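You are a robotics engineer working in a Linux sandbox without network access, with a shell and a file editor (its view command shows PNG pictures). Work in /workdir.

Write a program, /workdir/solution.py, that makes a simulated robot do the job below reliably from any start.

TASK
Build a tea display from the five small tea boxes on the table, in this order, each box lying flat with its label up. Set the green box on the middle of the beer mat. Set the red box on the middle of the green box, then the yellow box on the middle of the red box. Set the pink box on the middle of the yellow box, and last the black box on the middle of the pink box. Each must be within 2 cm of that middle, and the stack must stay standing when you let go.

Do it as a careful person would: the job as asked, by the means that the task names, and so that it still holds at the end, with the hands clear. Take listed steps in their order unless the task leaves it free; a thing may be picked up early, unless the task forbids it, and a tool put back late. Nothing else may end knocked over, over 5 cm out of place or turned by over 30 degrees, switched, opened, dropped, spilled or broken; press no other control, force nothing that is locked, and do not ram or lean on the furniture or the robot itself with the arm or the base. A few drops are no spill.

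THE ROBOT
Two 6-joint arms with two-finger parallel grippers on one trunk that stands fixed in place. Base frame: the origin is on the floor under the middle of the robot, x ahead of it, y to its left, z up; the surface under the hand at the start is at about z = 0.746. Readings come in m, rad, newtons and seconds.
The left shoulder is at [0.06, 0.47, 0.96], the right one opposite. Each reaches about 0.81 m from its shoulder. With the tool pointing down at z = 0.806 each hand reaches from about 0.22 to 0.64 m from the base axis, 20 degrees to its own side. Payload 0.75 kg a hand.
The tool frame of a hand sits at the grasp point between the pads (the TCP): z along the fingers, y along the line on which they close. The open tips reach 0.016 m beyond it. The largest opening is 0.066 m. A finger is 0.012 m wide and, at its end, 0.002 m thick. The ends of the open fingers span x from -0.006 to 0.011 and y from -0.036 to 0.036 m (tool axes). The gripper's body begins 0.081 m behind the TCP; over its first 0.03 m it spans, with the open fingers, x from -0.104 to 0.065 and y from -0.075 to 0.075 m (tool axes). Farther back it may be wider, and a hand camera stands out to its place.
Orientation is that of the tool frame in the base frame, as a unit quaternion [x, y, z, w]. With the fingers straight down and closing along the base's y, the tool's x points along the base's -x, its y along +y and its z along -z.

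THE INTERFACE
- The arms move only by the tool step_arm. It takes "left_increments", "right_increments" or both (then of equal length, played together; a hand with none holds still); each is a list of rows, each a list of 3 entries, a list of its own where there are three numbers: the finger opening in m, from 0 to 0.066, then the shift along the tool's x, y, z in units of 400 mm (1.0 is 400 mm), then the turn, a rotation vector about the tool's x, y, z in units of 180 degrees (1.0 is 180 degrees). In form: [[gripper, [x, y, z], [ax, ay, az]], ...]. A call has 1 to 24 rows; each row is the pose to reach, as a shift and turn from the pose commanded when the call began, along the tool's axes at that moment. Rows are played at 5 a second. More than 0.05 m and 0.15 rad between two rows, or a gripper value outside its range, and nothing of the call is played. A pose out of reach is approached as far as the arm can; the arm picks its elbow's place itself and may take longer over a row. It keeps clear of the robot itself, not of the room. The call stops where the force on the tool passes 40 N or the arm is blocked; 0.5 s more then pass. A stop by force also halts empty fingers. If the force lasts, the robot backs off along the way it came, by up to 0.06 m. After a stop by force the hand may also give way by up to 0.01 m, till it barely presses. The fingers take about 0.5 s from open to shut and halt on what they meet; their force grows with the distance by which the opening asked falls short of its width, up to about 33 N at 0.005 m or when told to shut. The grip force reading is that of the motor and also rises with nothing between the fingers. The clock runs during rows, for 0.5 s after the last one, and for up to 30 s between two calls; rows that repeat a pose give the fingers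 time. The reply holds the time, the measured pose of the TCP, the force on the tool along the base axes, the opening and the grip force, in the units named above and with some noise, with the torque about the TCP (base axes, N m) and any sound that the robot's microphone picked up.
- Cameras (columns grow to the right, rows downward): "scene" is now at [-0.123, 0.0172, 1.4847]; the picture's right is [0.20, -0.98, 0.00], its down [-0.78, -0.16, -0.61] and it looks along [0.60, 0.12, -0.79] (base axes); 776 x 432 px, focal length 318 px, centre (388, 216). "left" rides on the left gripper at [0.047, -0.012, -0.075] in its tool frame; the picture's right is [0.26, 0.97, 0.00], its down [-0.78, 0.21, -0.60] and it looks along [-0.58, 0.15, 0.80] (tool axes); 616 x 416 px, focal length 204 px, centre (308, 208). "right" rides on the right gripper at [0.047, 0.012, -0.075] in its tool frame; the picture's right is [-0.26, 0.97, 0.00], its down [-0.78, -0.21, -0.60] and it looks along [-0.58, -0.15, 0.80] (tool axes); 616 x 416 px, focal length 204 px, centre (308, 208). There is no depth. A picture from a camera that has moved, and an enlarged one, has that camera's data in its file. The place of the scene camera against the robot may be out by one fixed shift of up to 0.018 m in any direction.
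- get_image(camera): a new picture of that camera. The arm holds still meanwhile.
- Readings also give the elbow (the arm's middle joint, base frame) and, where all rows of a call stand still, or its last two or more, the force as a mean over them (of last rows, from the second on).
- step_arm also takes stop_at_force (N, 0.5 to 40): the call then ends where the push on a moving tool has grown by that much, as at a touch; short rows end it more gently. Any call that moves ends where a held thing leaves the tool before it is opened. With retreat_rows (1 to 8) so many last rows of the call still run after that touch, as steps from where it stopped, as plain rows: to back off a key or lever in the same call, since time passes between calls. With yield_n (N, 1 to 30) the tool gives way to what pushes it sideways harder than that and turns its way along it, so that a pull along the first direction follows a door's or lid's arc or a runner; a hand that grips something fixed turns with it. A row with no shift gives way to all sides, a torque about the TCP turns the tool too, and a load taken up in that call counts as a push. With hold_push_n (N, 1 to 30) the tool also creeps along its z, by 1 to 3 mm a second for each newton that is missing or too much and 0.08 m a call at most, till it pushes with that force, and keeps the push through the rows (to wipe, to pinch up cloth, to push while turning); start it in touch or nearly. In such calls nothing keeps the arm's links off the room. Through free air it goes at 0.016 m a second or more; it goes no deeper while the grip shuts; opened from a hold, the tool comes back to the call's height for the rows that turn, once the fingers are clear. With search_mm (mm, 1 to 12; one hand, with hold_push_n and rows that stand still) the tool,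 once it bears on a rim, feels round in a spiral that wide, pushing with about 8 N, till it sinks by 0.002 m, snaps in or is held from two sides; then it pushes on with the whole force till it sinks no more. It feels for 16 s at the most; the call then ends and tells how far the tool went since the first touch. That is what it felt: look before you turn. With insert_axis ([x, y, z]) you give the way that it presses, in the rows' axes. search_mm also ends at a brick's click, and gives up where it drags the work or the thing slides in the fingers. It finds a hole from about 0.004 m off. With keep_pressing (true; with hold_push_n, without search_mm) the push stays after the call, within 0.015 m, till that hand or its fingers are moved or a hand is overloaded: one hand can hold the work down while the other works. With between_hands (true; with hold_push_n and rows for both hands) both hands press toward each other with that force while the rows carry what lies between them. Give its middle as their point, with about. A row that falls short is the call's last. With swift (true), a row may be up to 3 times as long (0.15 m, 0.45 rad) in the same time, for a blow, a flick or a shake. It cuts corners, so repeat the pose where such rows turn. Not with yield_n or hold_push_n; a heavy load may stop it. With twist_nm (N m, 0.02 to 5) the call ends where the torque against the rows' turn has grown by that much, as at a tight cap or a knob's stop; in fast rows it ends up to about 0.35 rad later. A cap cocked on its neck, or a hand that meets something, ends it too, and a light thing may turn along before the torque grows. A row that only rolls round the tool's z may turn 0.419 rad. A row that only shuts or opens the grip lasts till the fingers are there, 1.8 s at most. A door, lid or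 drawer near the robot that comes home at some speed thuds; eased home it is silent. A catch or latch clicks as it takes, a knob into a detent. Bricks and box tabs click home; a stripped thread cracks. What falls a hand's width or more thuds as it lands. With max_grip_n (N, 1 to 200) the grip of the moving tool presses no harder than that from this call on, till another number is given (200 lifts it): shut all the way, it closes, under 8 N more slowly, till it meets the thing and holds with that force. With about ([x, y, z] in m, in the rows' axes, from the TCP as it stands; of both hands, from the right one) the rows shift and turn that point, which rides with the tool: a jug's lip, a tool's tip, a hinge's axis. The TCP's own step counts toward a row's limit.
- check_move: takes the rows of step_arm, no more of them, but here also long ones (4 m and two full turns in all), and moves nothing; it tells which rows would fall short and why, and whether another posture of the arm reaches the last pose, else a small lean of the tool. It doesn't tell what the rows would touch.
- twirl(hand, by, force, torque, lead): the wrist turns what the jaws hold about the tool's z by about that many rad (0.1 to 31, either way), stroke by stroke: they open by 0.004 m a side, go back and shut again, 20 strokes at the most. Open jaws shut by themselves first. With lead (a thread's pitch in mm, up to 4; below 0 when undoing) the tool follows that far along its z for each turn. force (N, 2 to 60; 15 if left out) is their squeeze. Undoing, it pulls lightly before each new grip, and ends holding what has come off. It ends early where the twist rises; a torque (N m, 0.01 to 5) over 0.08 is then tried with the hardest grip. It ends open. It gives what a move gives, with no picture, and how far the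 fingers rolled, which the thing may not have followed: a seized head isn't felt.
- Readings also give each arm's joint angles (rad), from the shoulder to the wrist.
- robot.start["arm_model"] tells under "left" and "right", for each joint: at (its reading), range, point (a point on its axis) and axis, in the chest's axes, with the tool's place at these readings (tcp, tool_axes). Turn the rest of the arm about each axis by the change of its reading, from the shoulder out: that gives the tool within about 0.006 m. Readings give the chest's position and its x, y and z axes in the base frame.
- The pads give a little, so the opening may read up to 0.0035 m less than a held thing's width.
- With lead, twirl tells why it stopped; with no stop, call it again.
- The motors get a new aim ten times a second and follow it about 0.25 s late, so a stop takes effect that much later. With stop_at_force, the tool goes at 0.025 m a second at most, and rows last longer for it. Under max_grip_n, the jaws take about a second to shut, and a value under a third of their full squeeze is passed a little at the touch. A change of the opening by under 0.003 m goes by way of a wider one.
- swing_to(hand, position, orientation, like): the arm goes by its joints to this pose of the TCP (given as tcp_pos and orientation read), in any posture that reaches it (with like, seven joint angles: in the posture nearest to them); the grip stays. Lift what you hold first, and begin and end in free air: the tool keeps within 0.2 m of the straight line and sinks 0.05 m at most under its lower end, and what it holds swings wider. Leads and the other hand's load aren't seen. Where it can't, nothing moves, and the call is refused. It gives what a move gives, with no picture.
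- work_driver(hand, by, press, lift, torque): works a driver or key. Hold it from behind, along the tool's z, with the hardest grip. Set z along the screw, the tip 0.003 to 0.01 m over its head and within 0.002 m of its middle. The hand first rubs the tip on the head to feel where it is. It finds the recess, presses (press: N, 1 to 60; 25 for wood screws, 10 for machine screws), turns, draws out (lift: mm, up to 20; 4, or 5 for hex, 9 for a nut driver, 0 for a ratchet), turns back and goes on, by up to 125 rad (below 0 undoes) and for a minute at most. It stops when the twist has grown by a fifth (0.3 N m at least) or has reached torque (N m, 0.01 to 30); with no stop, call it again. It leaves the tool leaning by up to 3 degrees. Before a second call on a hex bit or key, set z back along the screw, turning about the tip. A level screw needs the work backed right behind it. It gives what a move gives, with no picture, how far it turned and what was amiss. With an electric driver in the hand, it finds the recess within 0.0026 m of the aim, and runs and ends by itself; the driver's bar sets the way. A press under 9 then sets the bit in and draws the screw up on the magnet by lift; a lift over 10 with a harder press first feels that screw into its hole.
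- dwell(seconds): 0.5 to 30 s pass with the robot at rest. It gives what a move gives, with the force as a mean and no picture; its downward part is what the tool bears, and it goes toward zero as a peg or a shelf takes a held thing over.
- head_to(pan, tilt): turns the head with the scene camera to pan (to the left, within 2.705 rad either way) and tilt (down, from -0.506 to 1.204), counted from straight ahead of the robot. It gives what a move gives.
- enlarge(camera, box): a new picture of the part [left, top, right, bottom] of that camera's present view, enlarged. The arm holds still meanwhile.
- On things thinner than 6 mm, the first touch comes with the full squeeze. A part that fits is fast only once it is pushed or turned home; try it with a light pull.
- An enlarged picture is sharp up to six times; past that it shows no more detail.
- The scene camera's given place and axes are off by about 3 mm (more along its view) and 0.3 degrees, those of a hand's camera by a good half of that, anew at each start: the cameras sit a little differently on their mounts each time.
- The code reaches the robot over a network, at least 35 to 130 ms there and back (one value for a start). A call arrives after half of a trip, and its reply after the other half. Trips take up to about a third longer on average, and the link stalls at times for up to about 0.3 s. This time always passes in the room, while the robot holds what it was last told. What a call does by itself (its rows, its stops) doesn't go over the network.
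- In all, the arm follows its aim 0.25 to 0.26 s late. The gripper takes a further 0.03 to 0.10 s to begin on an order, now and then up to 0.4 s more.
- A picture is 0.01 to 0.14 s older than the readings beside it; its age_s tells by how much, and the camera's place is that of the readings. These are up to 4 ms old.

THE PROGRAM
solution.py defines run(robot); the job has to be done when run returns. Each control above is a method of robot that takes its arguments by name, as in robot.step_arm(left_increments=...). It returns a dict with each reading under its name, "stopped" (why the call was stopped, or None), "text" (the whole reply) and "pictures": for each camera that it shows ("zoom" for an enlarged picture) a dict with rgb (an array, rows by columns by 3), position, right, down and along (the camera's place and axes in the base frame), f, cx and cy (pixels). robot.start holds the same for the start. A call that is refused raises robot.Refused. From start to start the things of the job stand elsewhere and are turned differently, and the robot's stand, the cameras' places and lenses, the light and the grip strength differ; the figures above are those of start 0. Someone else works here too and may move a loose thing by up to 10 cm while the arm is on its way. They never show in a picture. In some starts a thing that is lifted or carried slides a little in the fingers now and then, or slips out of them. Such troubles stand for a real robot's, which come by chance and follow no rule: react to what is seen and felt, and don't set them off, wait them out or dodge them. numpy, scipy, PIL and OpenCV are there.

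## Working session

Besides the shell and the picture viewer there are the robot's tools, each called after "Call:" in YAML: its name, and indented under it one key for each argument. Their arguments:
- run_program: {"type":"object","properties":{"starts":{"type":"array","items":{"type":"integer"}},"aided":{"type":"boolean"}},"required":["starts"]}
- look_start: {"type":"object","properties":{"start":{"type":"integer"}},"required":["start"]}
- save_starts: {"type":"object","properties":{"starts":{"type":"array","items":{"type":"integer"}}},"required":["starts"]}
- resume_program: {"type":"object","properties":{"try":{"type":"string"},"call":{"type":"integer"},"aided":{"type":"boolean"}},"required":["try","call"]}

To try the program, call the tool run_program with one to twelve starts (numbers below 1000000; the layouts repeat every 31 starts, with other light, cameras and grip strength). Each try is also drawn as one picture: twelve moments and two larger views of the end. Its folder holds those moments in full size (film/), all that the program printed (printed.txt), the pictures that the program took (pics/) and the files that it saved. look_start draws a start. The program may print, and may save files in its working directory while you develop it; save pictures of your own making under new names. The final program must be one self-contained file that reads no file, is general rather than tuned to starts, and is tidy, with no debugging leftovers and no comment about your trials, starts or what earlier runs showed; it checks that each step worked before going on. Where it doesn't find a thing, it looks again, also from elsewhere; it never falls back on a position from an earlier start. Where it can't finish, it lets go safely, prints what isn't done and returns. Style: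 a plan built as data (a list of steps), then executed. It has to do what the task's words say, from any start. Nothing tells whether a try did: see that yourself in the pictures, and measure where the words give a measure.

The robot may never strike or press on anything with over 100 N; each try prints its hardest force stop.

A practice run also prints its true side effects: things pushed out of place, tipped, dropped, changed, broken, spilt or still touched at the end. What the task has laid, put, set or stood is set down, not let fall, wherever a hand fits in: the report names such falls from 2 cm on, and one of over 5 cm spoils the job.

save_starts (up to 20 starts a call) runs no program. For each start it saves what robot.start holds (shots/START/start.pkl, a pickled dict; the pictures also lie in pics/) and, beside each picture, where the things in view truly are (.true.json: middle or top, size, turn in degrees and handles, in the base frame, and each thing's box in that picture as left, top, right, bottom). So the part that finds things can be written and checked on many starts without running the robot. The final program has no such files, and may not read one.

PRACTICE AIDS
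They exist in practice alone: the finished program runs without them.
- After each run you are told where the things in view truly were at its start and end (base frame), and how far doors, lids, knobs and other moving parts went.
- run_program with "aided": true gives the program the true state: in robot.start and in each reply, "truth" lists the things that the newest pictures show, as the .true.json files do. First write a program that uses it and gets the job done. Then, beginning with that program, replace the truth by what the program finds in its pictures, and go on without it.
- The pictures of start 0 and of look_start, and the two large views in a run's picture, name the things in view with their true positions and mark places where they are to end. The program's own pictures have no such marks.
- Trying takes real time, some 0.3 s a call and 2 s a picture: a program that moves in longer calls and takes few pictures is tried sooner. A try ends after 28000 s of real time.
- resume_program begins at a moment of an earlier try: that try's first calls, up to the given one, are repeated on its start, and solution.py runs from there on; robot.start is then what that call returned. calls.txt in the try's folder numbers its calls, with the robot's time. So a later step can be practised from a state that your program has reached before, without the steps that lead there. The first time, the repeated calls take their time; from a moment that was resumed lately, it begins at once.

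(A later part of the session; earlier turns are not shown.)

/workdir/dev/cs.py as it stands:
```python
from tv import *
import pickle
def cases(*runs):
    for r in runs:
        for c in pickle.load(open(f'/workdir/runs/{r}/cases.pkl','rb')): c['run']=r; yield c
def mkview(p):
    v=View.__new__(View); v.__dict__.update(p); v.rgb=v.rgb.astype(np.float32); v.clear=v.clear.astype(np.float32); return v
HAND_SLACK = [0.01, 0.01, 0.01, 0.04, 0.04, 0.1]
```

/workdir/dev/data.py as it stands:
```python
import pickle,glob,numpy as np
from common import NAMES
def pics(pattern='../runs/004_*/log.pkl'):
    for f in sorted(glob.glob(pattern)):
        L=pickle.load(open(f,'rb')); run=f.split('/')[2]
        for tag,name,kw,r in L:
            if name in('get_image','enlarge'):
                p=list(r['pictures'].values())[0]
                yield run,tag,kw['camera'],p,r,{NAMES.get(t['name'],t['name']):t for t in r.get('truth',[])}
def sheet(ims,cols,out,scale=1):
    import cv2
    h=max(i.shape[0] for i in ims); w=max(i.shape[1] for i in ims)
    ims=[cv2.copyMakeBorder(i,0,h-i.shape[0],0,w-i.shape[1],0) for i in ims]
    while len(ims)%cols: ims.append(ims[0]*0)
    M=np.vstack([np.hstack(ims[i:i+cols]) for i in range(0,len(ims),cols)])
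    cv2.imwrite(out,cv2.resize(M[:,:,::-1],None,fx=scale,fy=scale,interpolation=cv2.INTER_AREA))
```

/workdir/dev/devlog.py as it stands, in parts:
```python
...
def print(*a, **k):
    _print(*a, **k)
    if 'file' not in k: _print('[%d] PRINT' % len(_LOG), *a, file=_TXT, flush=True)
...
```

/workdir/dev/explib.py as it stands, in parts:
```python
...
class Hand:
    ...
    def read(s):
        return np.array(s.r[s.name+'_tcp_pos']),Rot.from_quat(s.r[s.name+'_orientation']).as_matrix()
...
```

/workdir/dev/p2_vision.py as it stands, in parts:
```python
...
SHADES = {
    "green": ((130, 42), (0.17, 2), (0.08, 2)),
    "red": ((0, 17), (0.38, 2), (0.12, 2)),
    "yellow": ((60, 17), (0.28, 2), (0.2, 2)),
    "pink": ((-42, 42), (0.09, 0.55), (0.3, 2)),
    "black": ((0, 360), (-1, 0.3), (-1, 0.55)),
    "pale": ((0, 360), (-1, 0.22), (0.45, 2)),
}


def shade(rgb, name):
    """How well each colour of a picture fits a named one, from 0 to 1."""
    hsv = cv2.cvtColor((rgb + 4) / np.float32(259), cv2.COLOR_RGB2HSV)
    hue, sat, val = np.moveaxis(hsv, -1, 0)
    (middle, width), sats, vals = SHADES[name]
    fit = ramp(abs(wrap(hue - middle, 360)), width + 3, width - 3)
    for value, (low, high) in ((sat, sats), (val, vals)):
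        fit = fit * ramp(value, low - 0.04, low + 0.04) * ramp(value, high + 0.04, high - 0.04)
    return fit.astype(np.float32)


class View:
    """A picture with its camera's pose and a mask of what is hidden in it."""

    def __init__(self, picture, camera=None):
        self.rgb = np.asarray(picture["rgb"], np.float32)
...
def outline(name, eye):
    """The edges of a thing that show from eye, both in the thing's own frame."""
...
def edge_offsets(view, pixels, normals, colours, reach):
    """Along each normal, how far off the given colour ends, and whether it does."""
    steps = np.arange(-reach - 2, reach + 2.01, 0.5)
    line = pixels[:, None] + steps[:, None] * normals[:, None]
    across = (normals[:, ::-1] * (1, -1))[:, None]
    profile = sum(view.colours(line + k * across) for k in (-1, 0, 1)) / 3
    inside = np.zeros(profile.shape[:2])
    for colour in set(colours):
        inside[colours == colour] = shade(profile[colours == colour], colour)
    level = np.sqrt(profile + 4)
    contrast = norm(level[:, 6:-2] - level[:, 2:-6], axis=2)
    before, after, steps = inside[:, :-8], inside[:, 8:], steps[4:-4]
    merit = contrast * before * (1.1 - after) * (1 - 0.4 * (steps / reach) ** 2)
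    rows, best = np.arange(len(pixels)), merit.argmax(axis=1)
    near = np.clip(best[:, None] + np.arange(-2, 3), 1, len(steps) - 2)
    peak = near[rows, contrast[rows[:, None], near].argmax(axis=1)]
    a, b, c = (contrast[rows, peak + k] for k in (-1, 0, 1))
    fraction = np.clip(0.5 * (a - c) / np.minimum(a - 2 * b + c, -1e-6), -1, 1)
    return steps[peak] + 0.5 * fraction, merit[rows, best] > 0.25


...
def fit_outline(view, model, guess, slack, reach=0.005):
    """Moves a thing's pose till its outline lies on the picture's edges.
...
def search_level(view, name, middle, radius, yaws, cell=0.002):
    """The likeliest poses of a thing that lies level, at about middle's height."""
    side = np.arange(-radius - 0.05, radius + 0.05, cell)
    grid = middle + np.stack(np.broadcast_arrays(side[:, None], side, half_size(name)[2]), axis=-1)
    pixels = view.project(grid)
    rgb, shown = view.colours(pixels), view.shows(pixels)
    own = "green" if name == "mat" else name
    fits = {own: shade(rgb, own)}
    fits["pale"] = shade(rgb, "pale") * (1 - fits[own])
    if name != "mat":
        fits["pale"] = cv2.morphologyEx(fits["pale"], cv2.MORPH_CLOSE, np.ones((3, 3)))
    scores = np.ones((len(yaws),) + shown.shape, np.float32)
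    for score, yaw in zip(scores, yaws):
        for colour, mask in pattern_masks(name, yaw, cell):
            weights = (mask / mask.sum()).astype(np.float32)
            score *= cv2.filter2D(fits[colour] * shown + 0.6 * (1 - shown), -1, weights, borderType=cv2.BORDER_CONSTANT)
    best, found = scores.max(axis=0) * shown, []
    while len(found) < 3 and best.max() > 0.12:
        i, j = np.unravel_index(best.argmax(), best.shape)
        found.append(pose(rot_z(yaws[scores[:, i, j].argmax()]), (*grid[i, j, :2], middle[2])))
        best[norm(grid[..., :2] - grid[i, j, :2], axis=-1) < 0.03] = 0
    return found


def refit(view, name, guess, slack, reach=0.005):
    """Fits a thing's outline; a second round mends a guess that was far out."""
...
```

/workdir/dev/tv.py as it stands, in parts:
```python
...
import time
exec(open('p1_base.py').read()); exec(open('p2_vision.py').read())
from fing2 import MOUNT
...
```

View /workdir/dev/a.png

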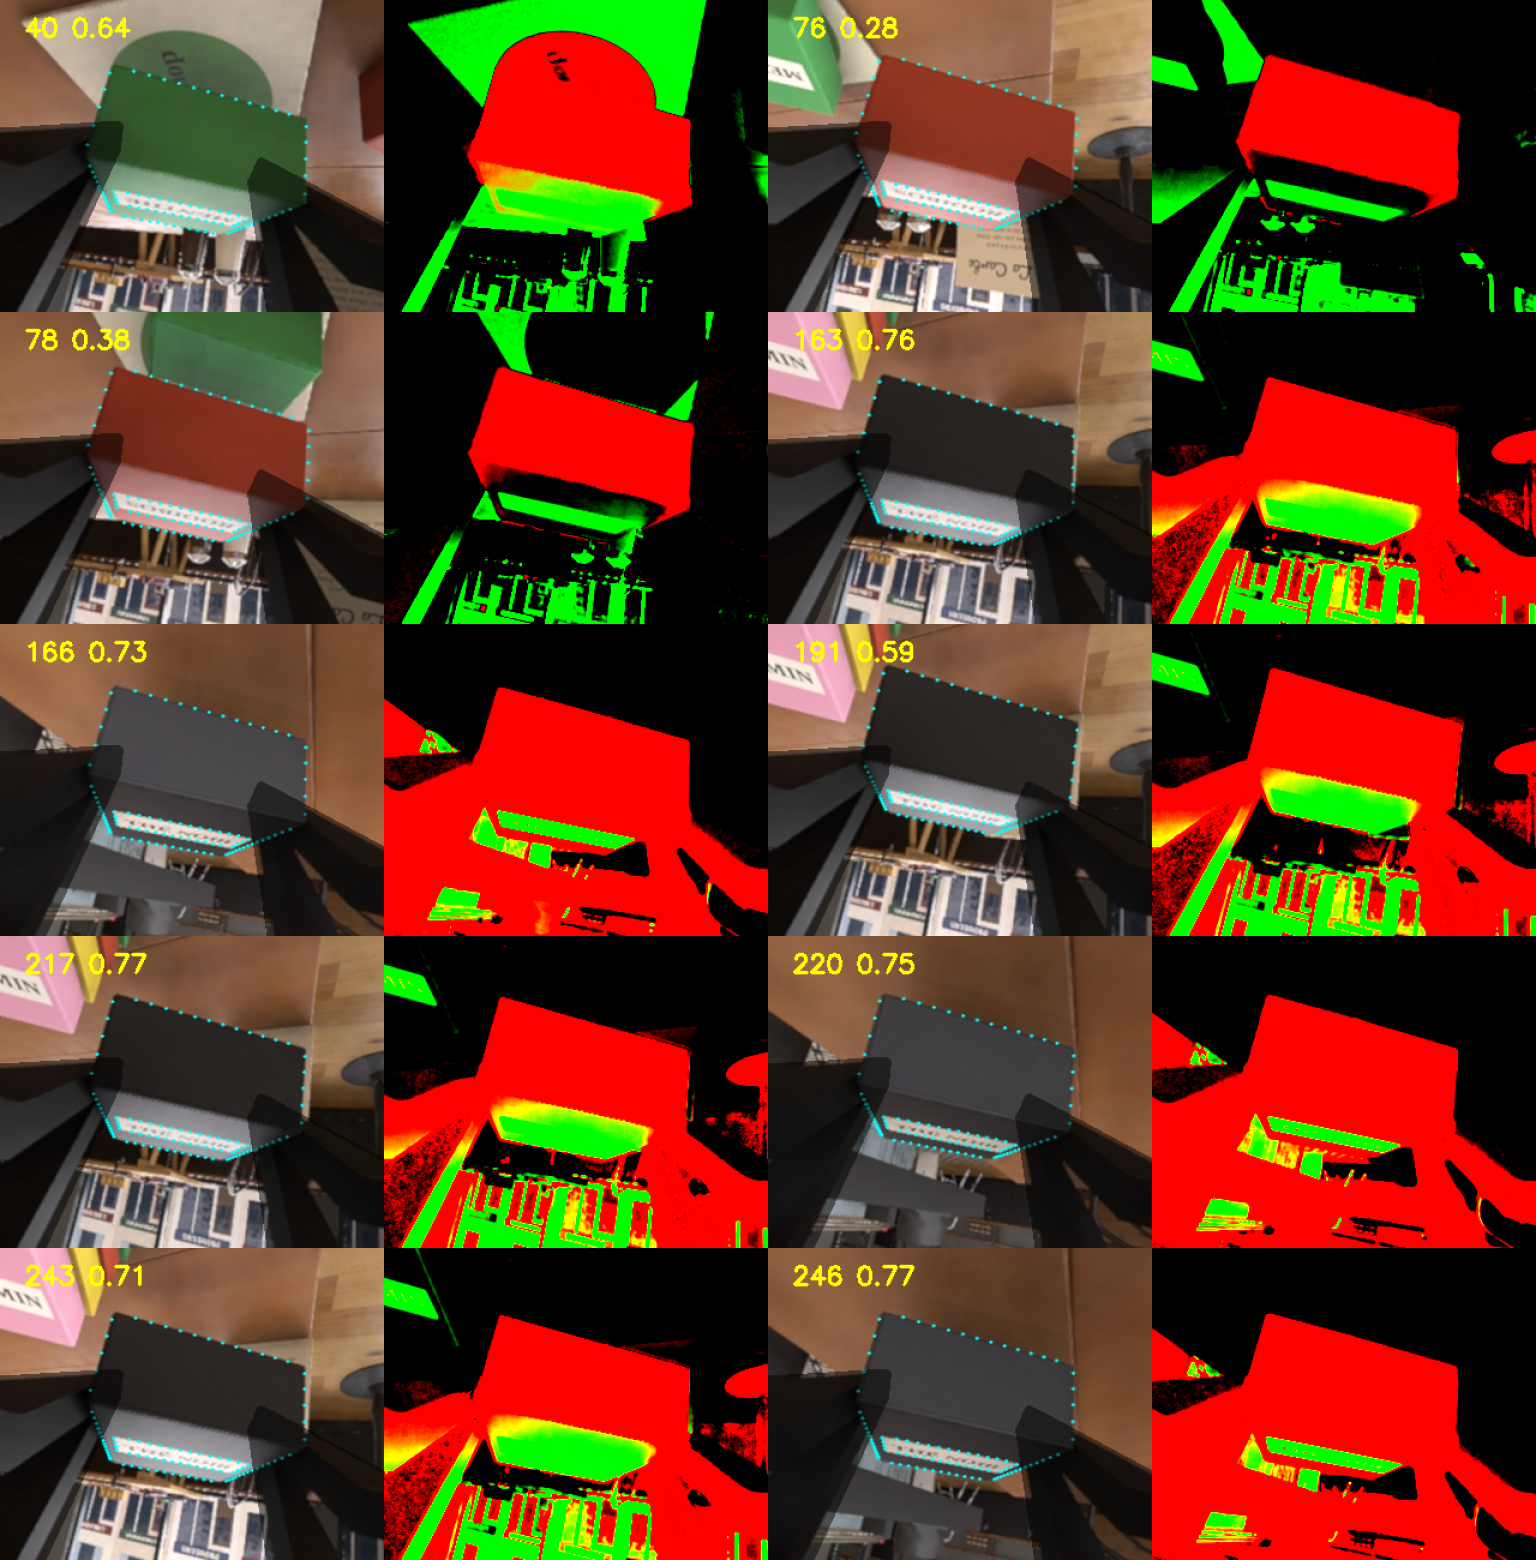

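```bash
cd /workdir/dev && sed -n '1,/^\[37\]/p' ../runs/007_start1/dev.txt | cut -c1-250; grep -E "SLIDE|CARRY|PRINT" ../runs/007_start1/dev.txt | cut -c1-150; grep TRUTH ../runs/007_start1/dev.txt | cut -c1-60
```

```text
[6] SURVEY missing [] gre (0.6291 -0.0837 0.7600) yaw 86.0 tilt 0.0 | red (0.5994 0.2067 0.7600) yaw 21.8 tilt 0.0 | yel (0.4672 -0.0630 0.7600) yaw -7.3 tilt 0.0 | pin (0.3557 0.2455 0.7600) yaw 51.9 tilt 0.0 | bla (0.3362 0.0926 0.7600) yaw 116.3 t
[6]  TRUTH gre (0.6180 -0.0850 0.7600) yaw 86.0 tilt 0.0 | red (0.5890 0.2050 0.7600) yaw 22.0 tilt 0.0 | yel (0.4560 -0.0640 0.7600) yaw 173.0 tilt 0.0 | pin (0.3450 0.2430 0.7600) yaw 52.0 tilt 0.0 | bla (0.3260 0.0910 0.7600) yaw -63.0 tilt 0.0 | 
[6] SLIDE green right lean 52 [-0.065  0.113  0.   ]
[7]   move r t 11.4 [ 0.606 -0.117  0.96 ] err mm [ 2.5 -0.5  0.9] deg [0.3 0.4 0. ] dz -2.5 elbow 1.11 lag [ -3   8  15 -11  -6   8] F [-22  -9  -1] w 0.0662
[8]   move r t 13.2 [ 0.606 -0.117  0.871] err mm [-2.  -1.2 -1.2] deg [-0.  -0.1 -0.5] dz 2.4 elbow 1.19 lag [  1   8  -4 -15  10   5] F [6 1 5] w 0.0662
[9]    sight green share 0.89 vis 0.76 off [-10.9   6.6  -0.4] tilt 1.6
[10]   move r t 16.7 [ 0.62  -0.08   0.812] err mm [4.2 1.8 1.5] deg [-0.1  0.   0.6] dz -4.3 elbow 1.08 lag [ -3   7  21   8   1 -16] F [-14  -8   7] w 0.0662
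[11]    sight green share 0.99 vis 0.93 off [ 0.4 -7.1 -0.1] tilt 1.9
[12]   move r t 18.0 [ 0.62  -0.08   0.802] err mm [-2.  -0.9 -0.3] deg [ 0.5 -0.3 -0.6] dz 1.8 elbow 1.06 lag [  4   1  29   5 -11 -12] F [-21  -8   6] w 0.0662
[13]    sight green share 0.96 vis 0.96 off [-0.2  0.3  0.4] tilt 0.3
[15]   move r t 23.5 [ 0.62  -0.08   0.795] err mm [1.2 0.2 0.3] deg [ 0.  -0.2 -0.3] dz -1.1 elbow 1.05 lag [  1   7   9  10  -3 -15] F [4 2 4] w 0.0039
[16]   move r t 24.7 [ 0.62  -0.08   0.785] err mm [-6.  -1.1 -2.9] deg [ 0.1 -0.5 -0.1] dz 6.5 elbow 1.04 lag [ 0 -1  6  0  8  5] F [-18  -8  11] w 0.0039
[17]   move r t 29.9 [0.555 0.032 0.785] err mm [3.3 1.2 0.3] deg [-0.1  0.4 -0. ] dz -2.8 elbow 1.00 lag [-3  9 15  0  8 -5] F [-16 -14   8] w 0.0039
[18]   move r t 31.8 [0.553 0.031 0.817] err mm [-2.3 -1.   0. ] deg [ 0.5 -0.  -0.2] dz 1.8 elbow 1.01 lag [  0  53  -3 -15  -5  11] F [ 18  14 -10] w 0.0039
[19]   move r t 34.2 [0.553 0.031 0.96 ] err mm [ 2.2 -0.4 -0.8] deg [0.1 0.3 0.4] dz -1.2 elbow 0.92 lag [ 1 46 21  0 -7  2] F [-4 -3 -8] w 0.0658
[21] SURVEY missing [] gre (0.6277 -0.0816 0.7600) yaw 85.5 tilt 0.0 | red (0.5992 0.2067 0.7600) yaw 22.2 tilt 0.0 | yel (0.4668 -0.0630 0.7600) yaw -7.4 tilt 0.0 | pin (0.3553 0.2451 0.7600) yaw 51.9 tilt 0.0 | bla (0.3363 0.0926 0.7600) yaw 116.4 
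[21]  TRUTH gre (0.6170 -0.0830 0.7600) yaw 85.0 tilt 0.0 | red (0.5890 0.2050 0.7600) yaw 22.0 tilt 0.0 | yel (0.4560 -0.0640 0.7600) yaw 173.0 tilt 0.0 | pin (0.3450 0.2430 0.7600) yaw 52.0 tilt 0.0 | bla (0.3260 0.0910 0.7600) yaw -63.0 tilt 0.0 |
[21] SLIDE green right lean 52 [-0.065  0.113  0.   ]
[22]   move r t 40.9 [ 0.605 -0.115  0.96 ] err mm [2.3 1.1 0.6] deg [-0.   0.3  0.1] dz -2.1 elbow 1.17 lag [-3  6 18 -5 -1  4] F [-19  -8   0] w 0.0658
[23]   move r t 42.7 [ 0.605 -0.115  0.871] err mm [-0.5 -1.7  1.1] deg [-0.2 -0.1 -0.3] dz -0.3 elbow 1.24 lag [  1  15 -12  -9  12   5] F [6 2 4] w 0.0658
[24]    sight green share 1.00 vis 0.80 off [ 1.1  0.6 -0.5] tilt 0.5
[25]   move r t 46.0 [ 0.619 -0.078  0.812] err mm [ 3.7 -0.4  0.1] deg [0.2 0.4 0.2] dz -3.0 elbow 1.06 lag [-5  9 16  0  5 -4] F [-19 -10   6] w 0.0658
[26]    sight green share 0.96 vis 0.95 off [-0.5 -0.4  0.5] tilt 0.4
[27]   move r t 47.2 [ 0.619 -0.078  0.802] err mm [-3.3 -2.9  0.5] deg [ 0.3 -0.2  0.1] dz 2.3 elbow 1.02 lag [ -4  13   3 -12   1   6] F [-8 -5  5] w 0.0658
[28]    sight green share 0.93 vis 0.94 off [0.  0.2 0.1] tilt 0.1
[30]   move r t 52.6 [ 0.619 -0.078  0.795] err mm [-2.1 -0.3  0. ] deg [-0.  -0.1 -0.2] dz 1.7 elbow 1.03 lag [ 4 11 -7 -6  4  8] F [5 2 5] w 0.0041
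[31]   move r t 53.8 [ 0.619 -0.078  0.785] err mm [-6.  -1.1 -3. ] deg [ 0.2 -0.8 -0.1] dz 6.6 elbow 1.03 lag [ 3  0 -2 12  3 -6] F [-5 -3 10] w 0.0041
[32]   move r t 59.0 [0.554 0.034 0.785] err mm [3.5 1.2 0.3] deg [-0.   0.2  0.1] dz -2.9 elbow 0.99 lag [ -3   8  19  13   1 -18] F [-16 -14   8] w 0.0041
[33]   move r t 60.9 [0.552 0.033 0.817] err mm [-1.3 -1.   0.5] deg [ 0.2 -0.   0.1] dz 0.7 elbow 1.00 lag [-2 56 -5  1  0 -4] F [ 18  16 -10] w 0.0041
[34]   move r t 63.3 [0.552 0.033 0.96 ] err mm [ 1.7  0.8 -0.1] deg [0.2 0.3 0.1] dz -1.3 elbow 0.91 lag [-1 49 21 -3 -4 -1] F [-4 -2 -8] w 0.0659
[36] SURVEY missing [] gre (0.6276 -0.0812 0.7600) yaw 85.5 tilt 0.0 | red (0.5992 0.2069 0.7600) yaw 22.4 tilt 0.0 | yel (0.4668 -0.0630 0.7600) yaw -7.4 tilt 0.0 | pin (0.3553 0.2452 0.7600) yaw 52.0 tilt 0.0 | bla (0.3363 0.0926 0.7600) yaw 116.4 
[36]  TRUTH gre (0.6170 -0.0820 0.7600) yaw 85.0 tilt 0.0 | red (0.5890 0.2050 0.7600) yaw 22.0 tilt 0.0 | yel (0.4560 -0.0640 0.7600) yaw 173.0 tilt 0.0 | pin (0.3450 0.2430 0.7600) yaw 52.0 tilt 0.0 | bla (0.3260 0.0910 0.7600) yaw -63.0 tilt 0.0 |
[36] SLIDE green right lean 52 [-0.065  0.113  0.   ]
[37]   move r t 70.0 [ 0.605 -0.115  0.96 ] err mm [ 1.9 -2.7  1.6] deg [0.2 0.4 0.1] dz -2.5 elbow 1.14 lag [ -5  17  -2 -16   2  16] F [-20  -8   0] w 0.0659
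[6] SLIDE green right lean 52 [-0.065  0.113  0.   ]
[21] SLIDE green right lean 52 [-0.065  0.113  0.   ]
[36] SLIDE green right lean 52 [-0.065  0.113  0.   ]
[51] SLIDE green right lean 52 [-0.065  0.113  0.   ]
[66] SLIDE green right lean 52 [-0.065  0.113  0.   ]
[81] SLIDE green right lean 52 [-0.065  0.113  0.   ]
[96] SLIDE green right lean 52 [-0.065  0.113  0.   ]
[111] SLIDE green right lean 52 [-0.065  0.113  0.   ]
[126] SLIDE green right lean 52 [-0.065  0.113  0.   ]
[141] SLIDE green right lean 52 [-0.055  0.095  0.   ]
[156] SLIDE green right lean 52 [-0.055  0.095  0.   ]
[171] SLIDE green right lean 52 [-0.055  0.095  0.   ]
[186] SLIDE green right lean 52 [-0.055  0.095  0.   ]
[201] SLIDE green right lean 39 [-0.025  0.043  0.   ]
[216] CARRY green left lean 38 onto mat [0.465 0.191 0.772] heights [0.797, 0.797, 0.807, 0.807]
[238] CARRY red left lean 15 onto green [0.471 0.195 0.8  ] heights [0.797, 0.797, 0.835, 0.835]
[264] CARRY yellow left lean 45 onto red [0.468 0.203 0.828] heights [0.797, 0.822, 0.863, 0.863]
[287] CARRY pink left lean -0 onto yellow [0.47  0.192 0.856] heights [0.797, 0.847, 0.891, 0.891]
[310] CARRY black left lean -0 onto pink [0.47  0.193 0.884] heights [0.797, 0.797, 0.919, 0.919]
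[334] PRINT The display stands.
[6]  TRUTH gre (0.6180 -0.0850 0.7600) yaw 86.0 tilt 0.0 | r
[21]  TRUTH gre (0.6170 -0.0830 0.7600) yaw 85.0 tilt 0.0 | 
[36]  TRUTH gre (0.6170 -0.0820 0.7600) yaw 85.0 tilt 0.0 | 
[51]  TRUTH gre (0.6170 -0.0820 0.7600) yaw 85.0 tilt 0.0 | 
[66]  TRUTH gre (0.6150 -0.0790 0.7600) yaw 85.0 tilt 0.0 | 
[81]  TRUTH gre (0.6150 -0.0790 0.7600) yaw 85.0 tilt 0.0 | 
[96]  TRUTH gre (0.6150 -0.0790 0.7600) yaw 85.0 tilt 0.0 | 
[111]  TRUTH gre (0.6150 -0.0780 0.7600) yaw 85.0 tilt 0.0 |
[126]  TRUTH gre (0.6150 -0.0780 0.7600) yaw 85.0 tilt 0.0 |
[141]  TRUTH gre (0.6130 -0.0760 0.7600) yaw 85.0 tilt 0.0 |
[156]  TRUTH gre (0.6120 -0.0740 0.7600) yaw 85.0 tilt 0.0 |
[171]  TRUTH gre (0.6110 -0.0720 0.7600) yaw 84.0 tilt 0.0 |
[186]  TRUTH gre (0.6110 -0.0720 0.7600) yaw 84.0 tilt 0.0 |
[201]  TRUTH gre (0.5690 -0.0110 0.7600) yaw 86.0 tilt 0.0 |
[216]  TRUTH gre (0.5450 0.0310 0.7600) yaw 86.0 tilt 0.0 | 
[238]  TRUTH gre (0.4640 0.1910 0.7630) yaw 113.0 tilt 0.0 |
[264]  TRUTH gre (0.4640 0.1900 0.7620) yaw 113.0 tilt 0.0 |
[287]  TRUTH gre (0.4650 0.1890 0.7620) yaw 113.0 tilt 0.0 |
[310]  TRUTH gre (0.4650 0.1890 0.7620) yaw 113.0 tilt 0.0 |
[334]  TRUTH gre (0.4650 0.1890 0.7620) yaw 113.0 tilt 0.0 |
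```

View /workdir/runs/007_start1/film.png

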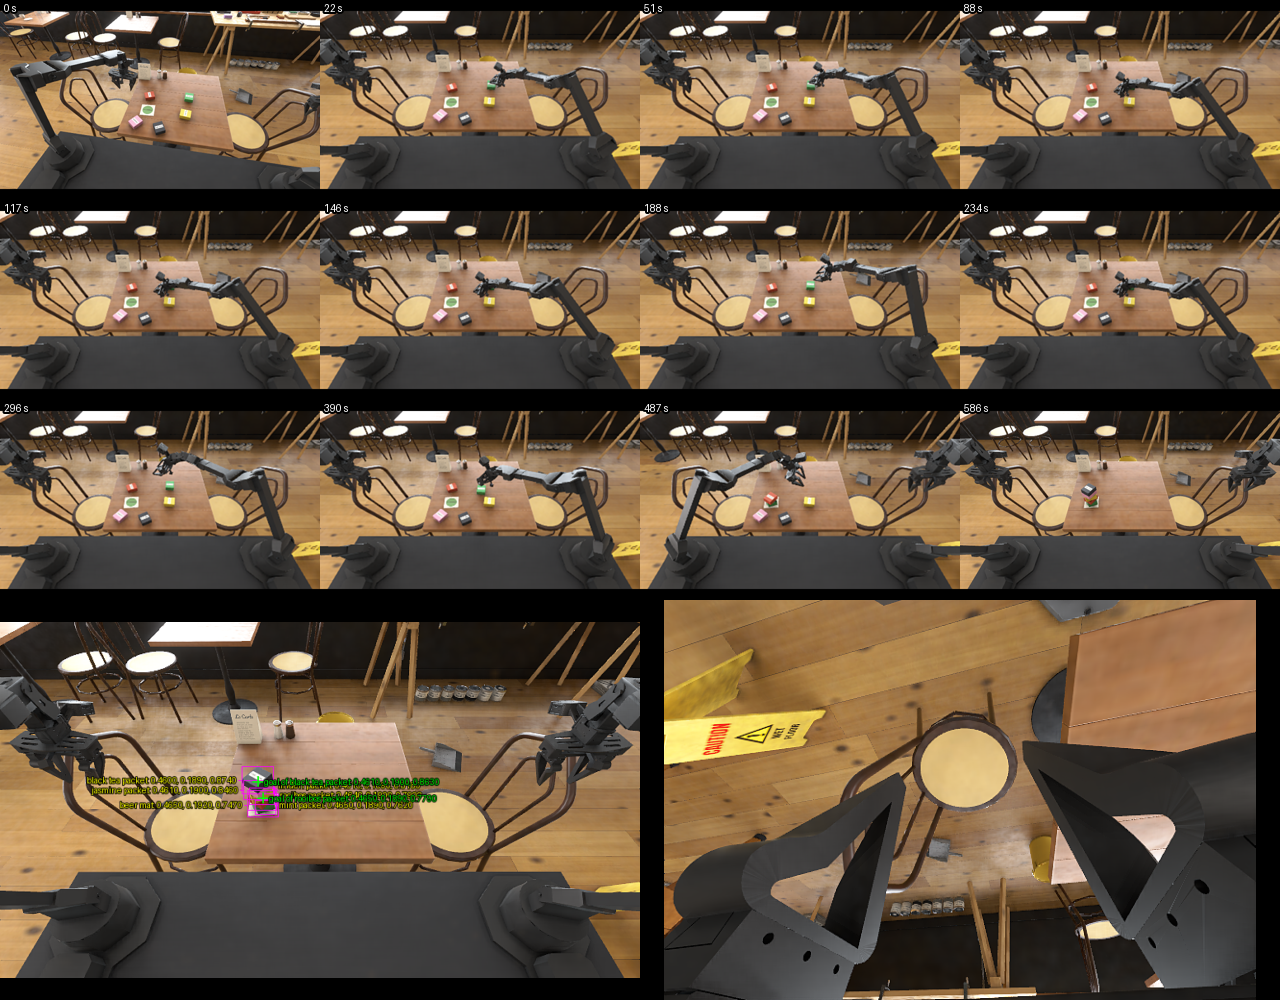

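```bash
cd /workdir/dev && mkdir -p old && cp p*.py old/ && python3 - <<'E'
import re
def sub(f,a,b):
    s=open(f).read(); assert s.count(a)==1,(f,a,s.count(a)); open(f,'w').write(s.replace(a,b))
# ---- vision
sub('p2_vision.py','''    "pale": ((0, 360), (-1, 0.22), (0.45, 2)),
}


def shade(rgb, name):
    """How well each colour of a picture fits a named one, from 0 to 1."""
    hsv = cv2.cvtColor((rgb + 4) / np.float32(259), cv2.COLOR_RGB2HSV)
    hue, sat, val = np.moveaxis(hsv, -1, 0)
    (middle, width), sats, vals = SHADES[name]
''','''    "pale": ((0, 360), (-1, 0.22), (0.45, 2)),
}
# The same, where the shine of a window has washed the colour out.
SHINY_SHADES = {
    "green": ((140, 52), (0.07, 2), (0.45, 2)),
    "red": ((-10, 23), (0.1, 2), (0.45, 2)),
    "yellow": ((66, 18), (0.14, 2), (0.45, 2)),
    "pink": ((-50, 50), (0.05, 0.55), (0.45, 2)),
    "black": ((0, 360), (-1, 0.2), (-1, 0.72)),
    "pale": SHADES["pale"],
}


def shade(rgb, name, shades=SHADES):
    """How well each colour of a picture fits a named one, from 0 to 1."""
    hsv = cv2.cvtColor((rgb + 4) / np.float32(259), cv2.COLOR_RGB2HSV)
    hue, sat, val = np.moveaxis(hsv, -1, 0)
    (middle, width), sats, vals = shades[name]
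''')
sub('p2_vision.py','''    return fit.astype(np.float32)

''','''    return fit.astype(np.float32)


def own_shade(rgb, name):
    return np.maximum(shade(rgb, name), 0.5 * shade(rgb, name, SHINY_SHADES))

''')
sub('p2_vision.py',"inside[colours == colour] = shade(","inside[colours == colour] = own_shade(")
sub('p2_vision.py',"fits = {own: shade(rgb, own)}\n    fits[\"pale\"] = shade(rgb, \"pale\") * (1 - fits[own])","fits = {own: own_shade(rgb, own), \"pale\": shade(rgb, \"pale\") * (1 - shade(rgb, own))}")
E
cat > ev.py <<'E'
from cs import *
import sys
for kind in ('held','sight'):
  R={}
  for c in cases(*sys.argv[1:]):
    if c['kind']!=kind: continue
    v=mkview(c['view']); n=c['name']
    if kind=='held': f=fit_outline(v,lambda e:outline(n,e),c['tool']@c['held'],[.005]*3+[.07]*3)
    elif c['fit'] is None: continue
    else: f=refit(v,n,c['fit'][0],HAND_SLACK)
    R.setdefault(n,[]).append(f.share)
  for n in R: print(kind,n,np.sort(R[n])[:14])
E
python3 ev.py 007_start5 007_start1 007_start0; cp p2_vision.py /tmp/new.py; cp old/p2_vision.py p2_vision.py; echo OLD; python3 ev.py 007_start5 007_start1 007_start0; cp /tmp/new.py p2_vision.py; python3 tv.py
```

```text
held green [0.87 0.92 0.94 0.95 0.95 0.95 0.96 0.96 0.97 0.99]
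held red [0.88 0.94 0.96 0.97]
held yellow [0.87 0.91 0.95 0.96 0.98]
held pink [0.87 0.87 0.96 0.99]
held black [0.24 0.76 0.82 0.83 0.84 0.89 0.93 0.99 1.   1.  ]
sight green [0.9  0.9  0.92 0.92 0.92 0.92 0.94 0.94 0.94 0.94 0.94 0.94 0.94 0.95]
sight mat [0.9 1. ]
sight red [0.88 0.9  0.96 0.97 0.97 0.98 0.98 0.98 0.99 0.99 0.99]
sight yellow [0.86 0.94 0.94 0.95 0.97 0.99 0.99 0.99 0.99 0.99 0.99 0.99 1.   1.  ]
sight pink [0.96 0.97 0.98 0.99 1.   1.   1.  ]
sight black [0.78 0.79 0.79 0.79 0.8  0.81 0.81 0.82 0.82 0.82 0.83 0.83 0.97 0.98]
OLD
held green [0.63 0.81 0.81 0.92 0.94 0.95 0.95 0.96 0.97 0.99]
held red [0.29 0.42 0.64 0.68]
held yellow [0.84 0.86 0.91 0.91 0.95]
held pink [0.87 0.87 0.96 0.99]
held black [0.23 0.71 0.76 0.76 0.77 0.82 0.83 0.84 0.89 0.93]
sight green [0.9  0.9  0.91 0.92 0.92 0.92 0.92 0.93 0.94 0.94 0.94 0.94 0.94 0.94]
sight mat [0.9 1. ]
sight red [0.7  0.88 0.9  0.94 0.97 0.97 0.98 0.98 0.99 0.99 0.99]
sight yellow [0.86 0.94 0.94 0.95 0.97 0.99 0.99 0.99 0.99 0.99 0.99 0.99 1.   1.  ]
sight pink [0.96 0.97 0.98 0.99 1.   1.   1.  ]
sight black [0.78 0.79 0.79 0.79 0.8  0.81 0.81 0.82 0.82 0.82 0.83 0.83 0.97 0.98]
004_start1 table 1.81 mean [10.59  1.61 -0.14  0.96] std [0.43 0.44 0.25 0.03] share [0.96 0.95 0.95 0.93 1.   1.  ]
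004_start1 things 1.83 mean [10.51  1.51 -0.13  0.95] std [0.36 0.43 0.3  0.06] share [1.   0.83 0.99 0.98 0.89 1.  ]
004_start11 table 1.84 mean [19.06  6.09 -0.14  0.98] std [2.23 2.78 0.52 0.02] share [0.96 0.96 0.98 0.98 0.99 1.  ]
004_start11 things 1.85 mean [19.55  6.21 -0.4   0.96] std [2.59 2.9  0.56 0.04] share [1.   0.91 0.99 0.98 1.   0.89]
004_start17 table 1.75 mean [-4.7  -1.66 -0.52  0.97] std [1.47 1.97 0.2  0.03] share [0.99 0.9  1.   0.96 0.99 1.  ]
004_start17 things 1.78 mean [-4.54 -1.6  -0.33  0.99] std [1.43 2.01 0.19 0.02] share [1.   1.   1.   1.   1.   0.96]
004_start20 table 1.8 mean [ 6.24 -3.87  0.23  0.94] std [1.81 1.34 0.25 0.06] share [0.84 0.98 1.   0.94 0.87 1.  ]
004_start20 things 1.77 mean [ 6.23 -3.69  0.19  0.95] std [1.57 1.39 0.3  0.04] share [0.94 0.97 0.97 0.98 0.86 1.  ]
004_start27 table 1.78 mean [1.51 7.55 0.29 0.98] std [1.6  0.55 0.54 0.02] share [0.99 0.99 1.   0.99 0.94 1.  ]
004_start27 things 1.78 mean [1.54 7.54 0.02 0.96] std [1.55 0.54 0.38 0.05] share [1.   0.89 1.   0.99 0.87 1.  ]
004_start3 table 1.76 mean [6.27 2.89 0.58 0.96] std [2.92 3.76 1.32 0.06] share [0.99 0.93 1.   1.   1.   0.85]
004_start3 things 1.78 mean [6.23 2.97 0.4  0.94] std [2.95 3.67 1.1  0.09] share [1.   0.88 1.   0.98 1.   0.76]
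004_start30 table 1.8 mean [13.52  1.8   0.05  0.98] std [1.51 1.9  0.45 0.01] share [0.96 0.99 0.98 0.98 0.98 0.99]
004_start30 things 1.81 mean [13.56  1.73  0.06  0.98] std [1.49 1.89 0.42 0.01] share [0.99 0.99 0.98 0.98 0.95 0.97]
004_start4 table 1.78 mean [11.12  4.61 -0.18  0.95] std [0.6  0.95 0.6  0.03] share [0.97 0.9  0.95 0.91 0.95 1.  ]
004_start4 things 1.8 mean [11.01  4.57 -0.11  0.96] std [0.53 0.94 0.36 0.04] share [0.97 0.95 1.   0.99 0.87 1.  ]
004_start5 table 1.78 mean [13.69  8.71  0.19  0.96] std [2.38 2.99 0.27 0.03] share [0.93 0.93 0.98 0.95 1.   1.  ]
004_start5 things 1.8 mean [13.71  8.65  0.22  0.96] std [2.38 2.98 0.71 0.06] share [0.99 0.99 0.98 0.98 0.99 0.83]
004_start8 table 1.81 mean [ 1.97 -3.01  0.3   0.94] std [1.05 2.25 0.3  0.04] share [0.91 0.89 0.88 0.98 0.97 1.  ]
004_start8 things 1.81 mean [ 2.03 -3.11  0.34  0.92] std [1.15 2.29 0.31 0.05] share [0.96 0.89 0.85 0.94 1.   0.89]
```

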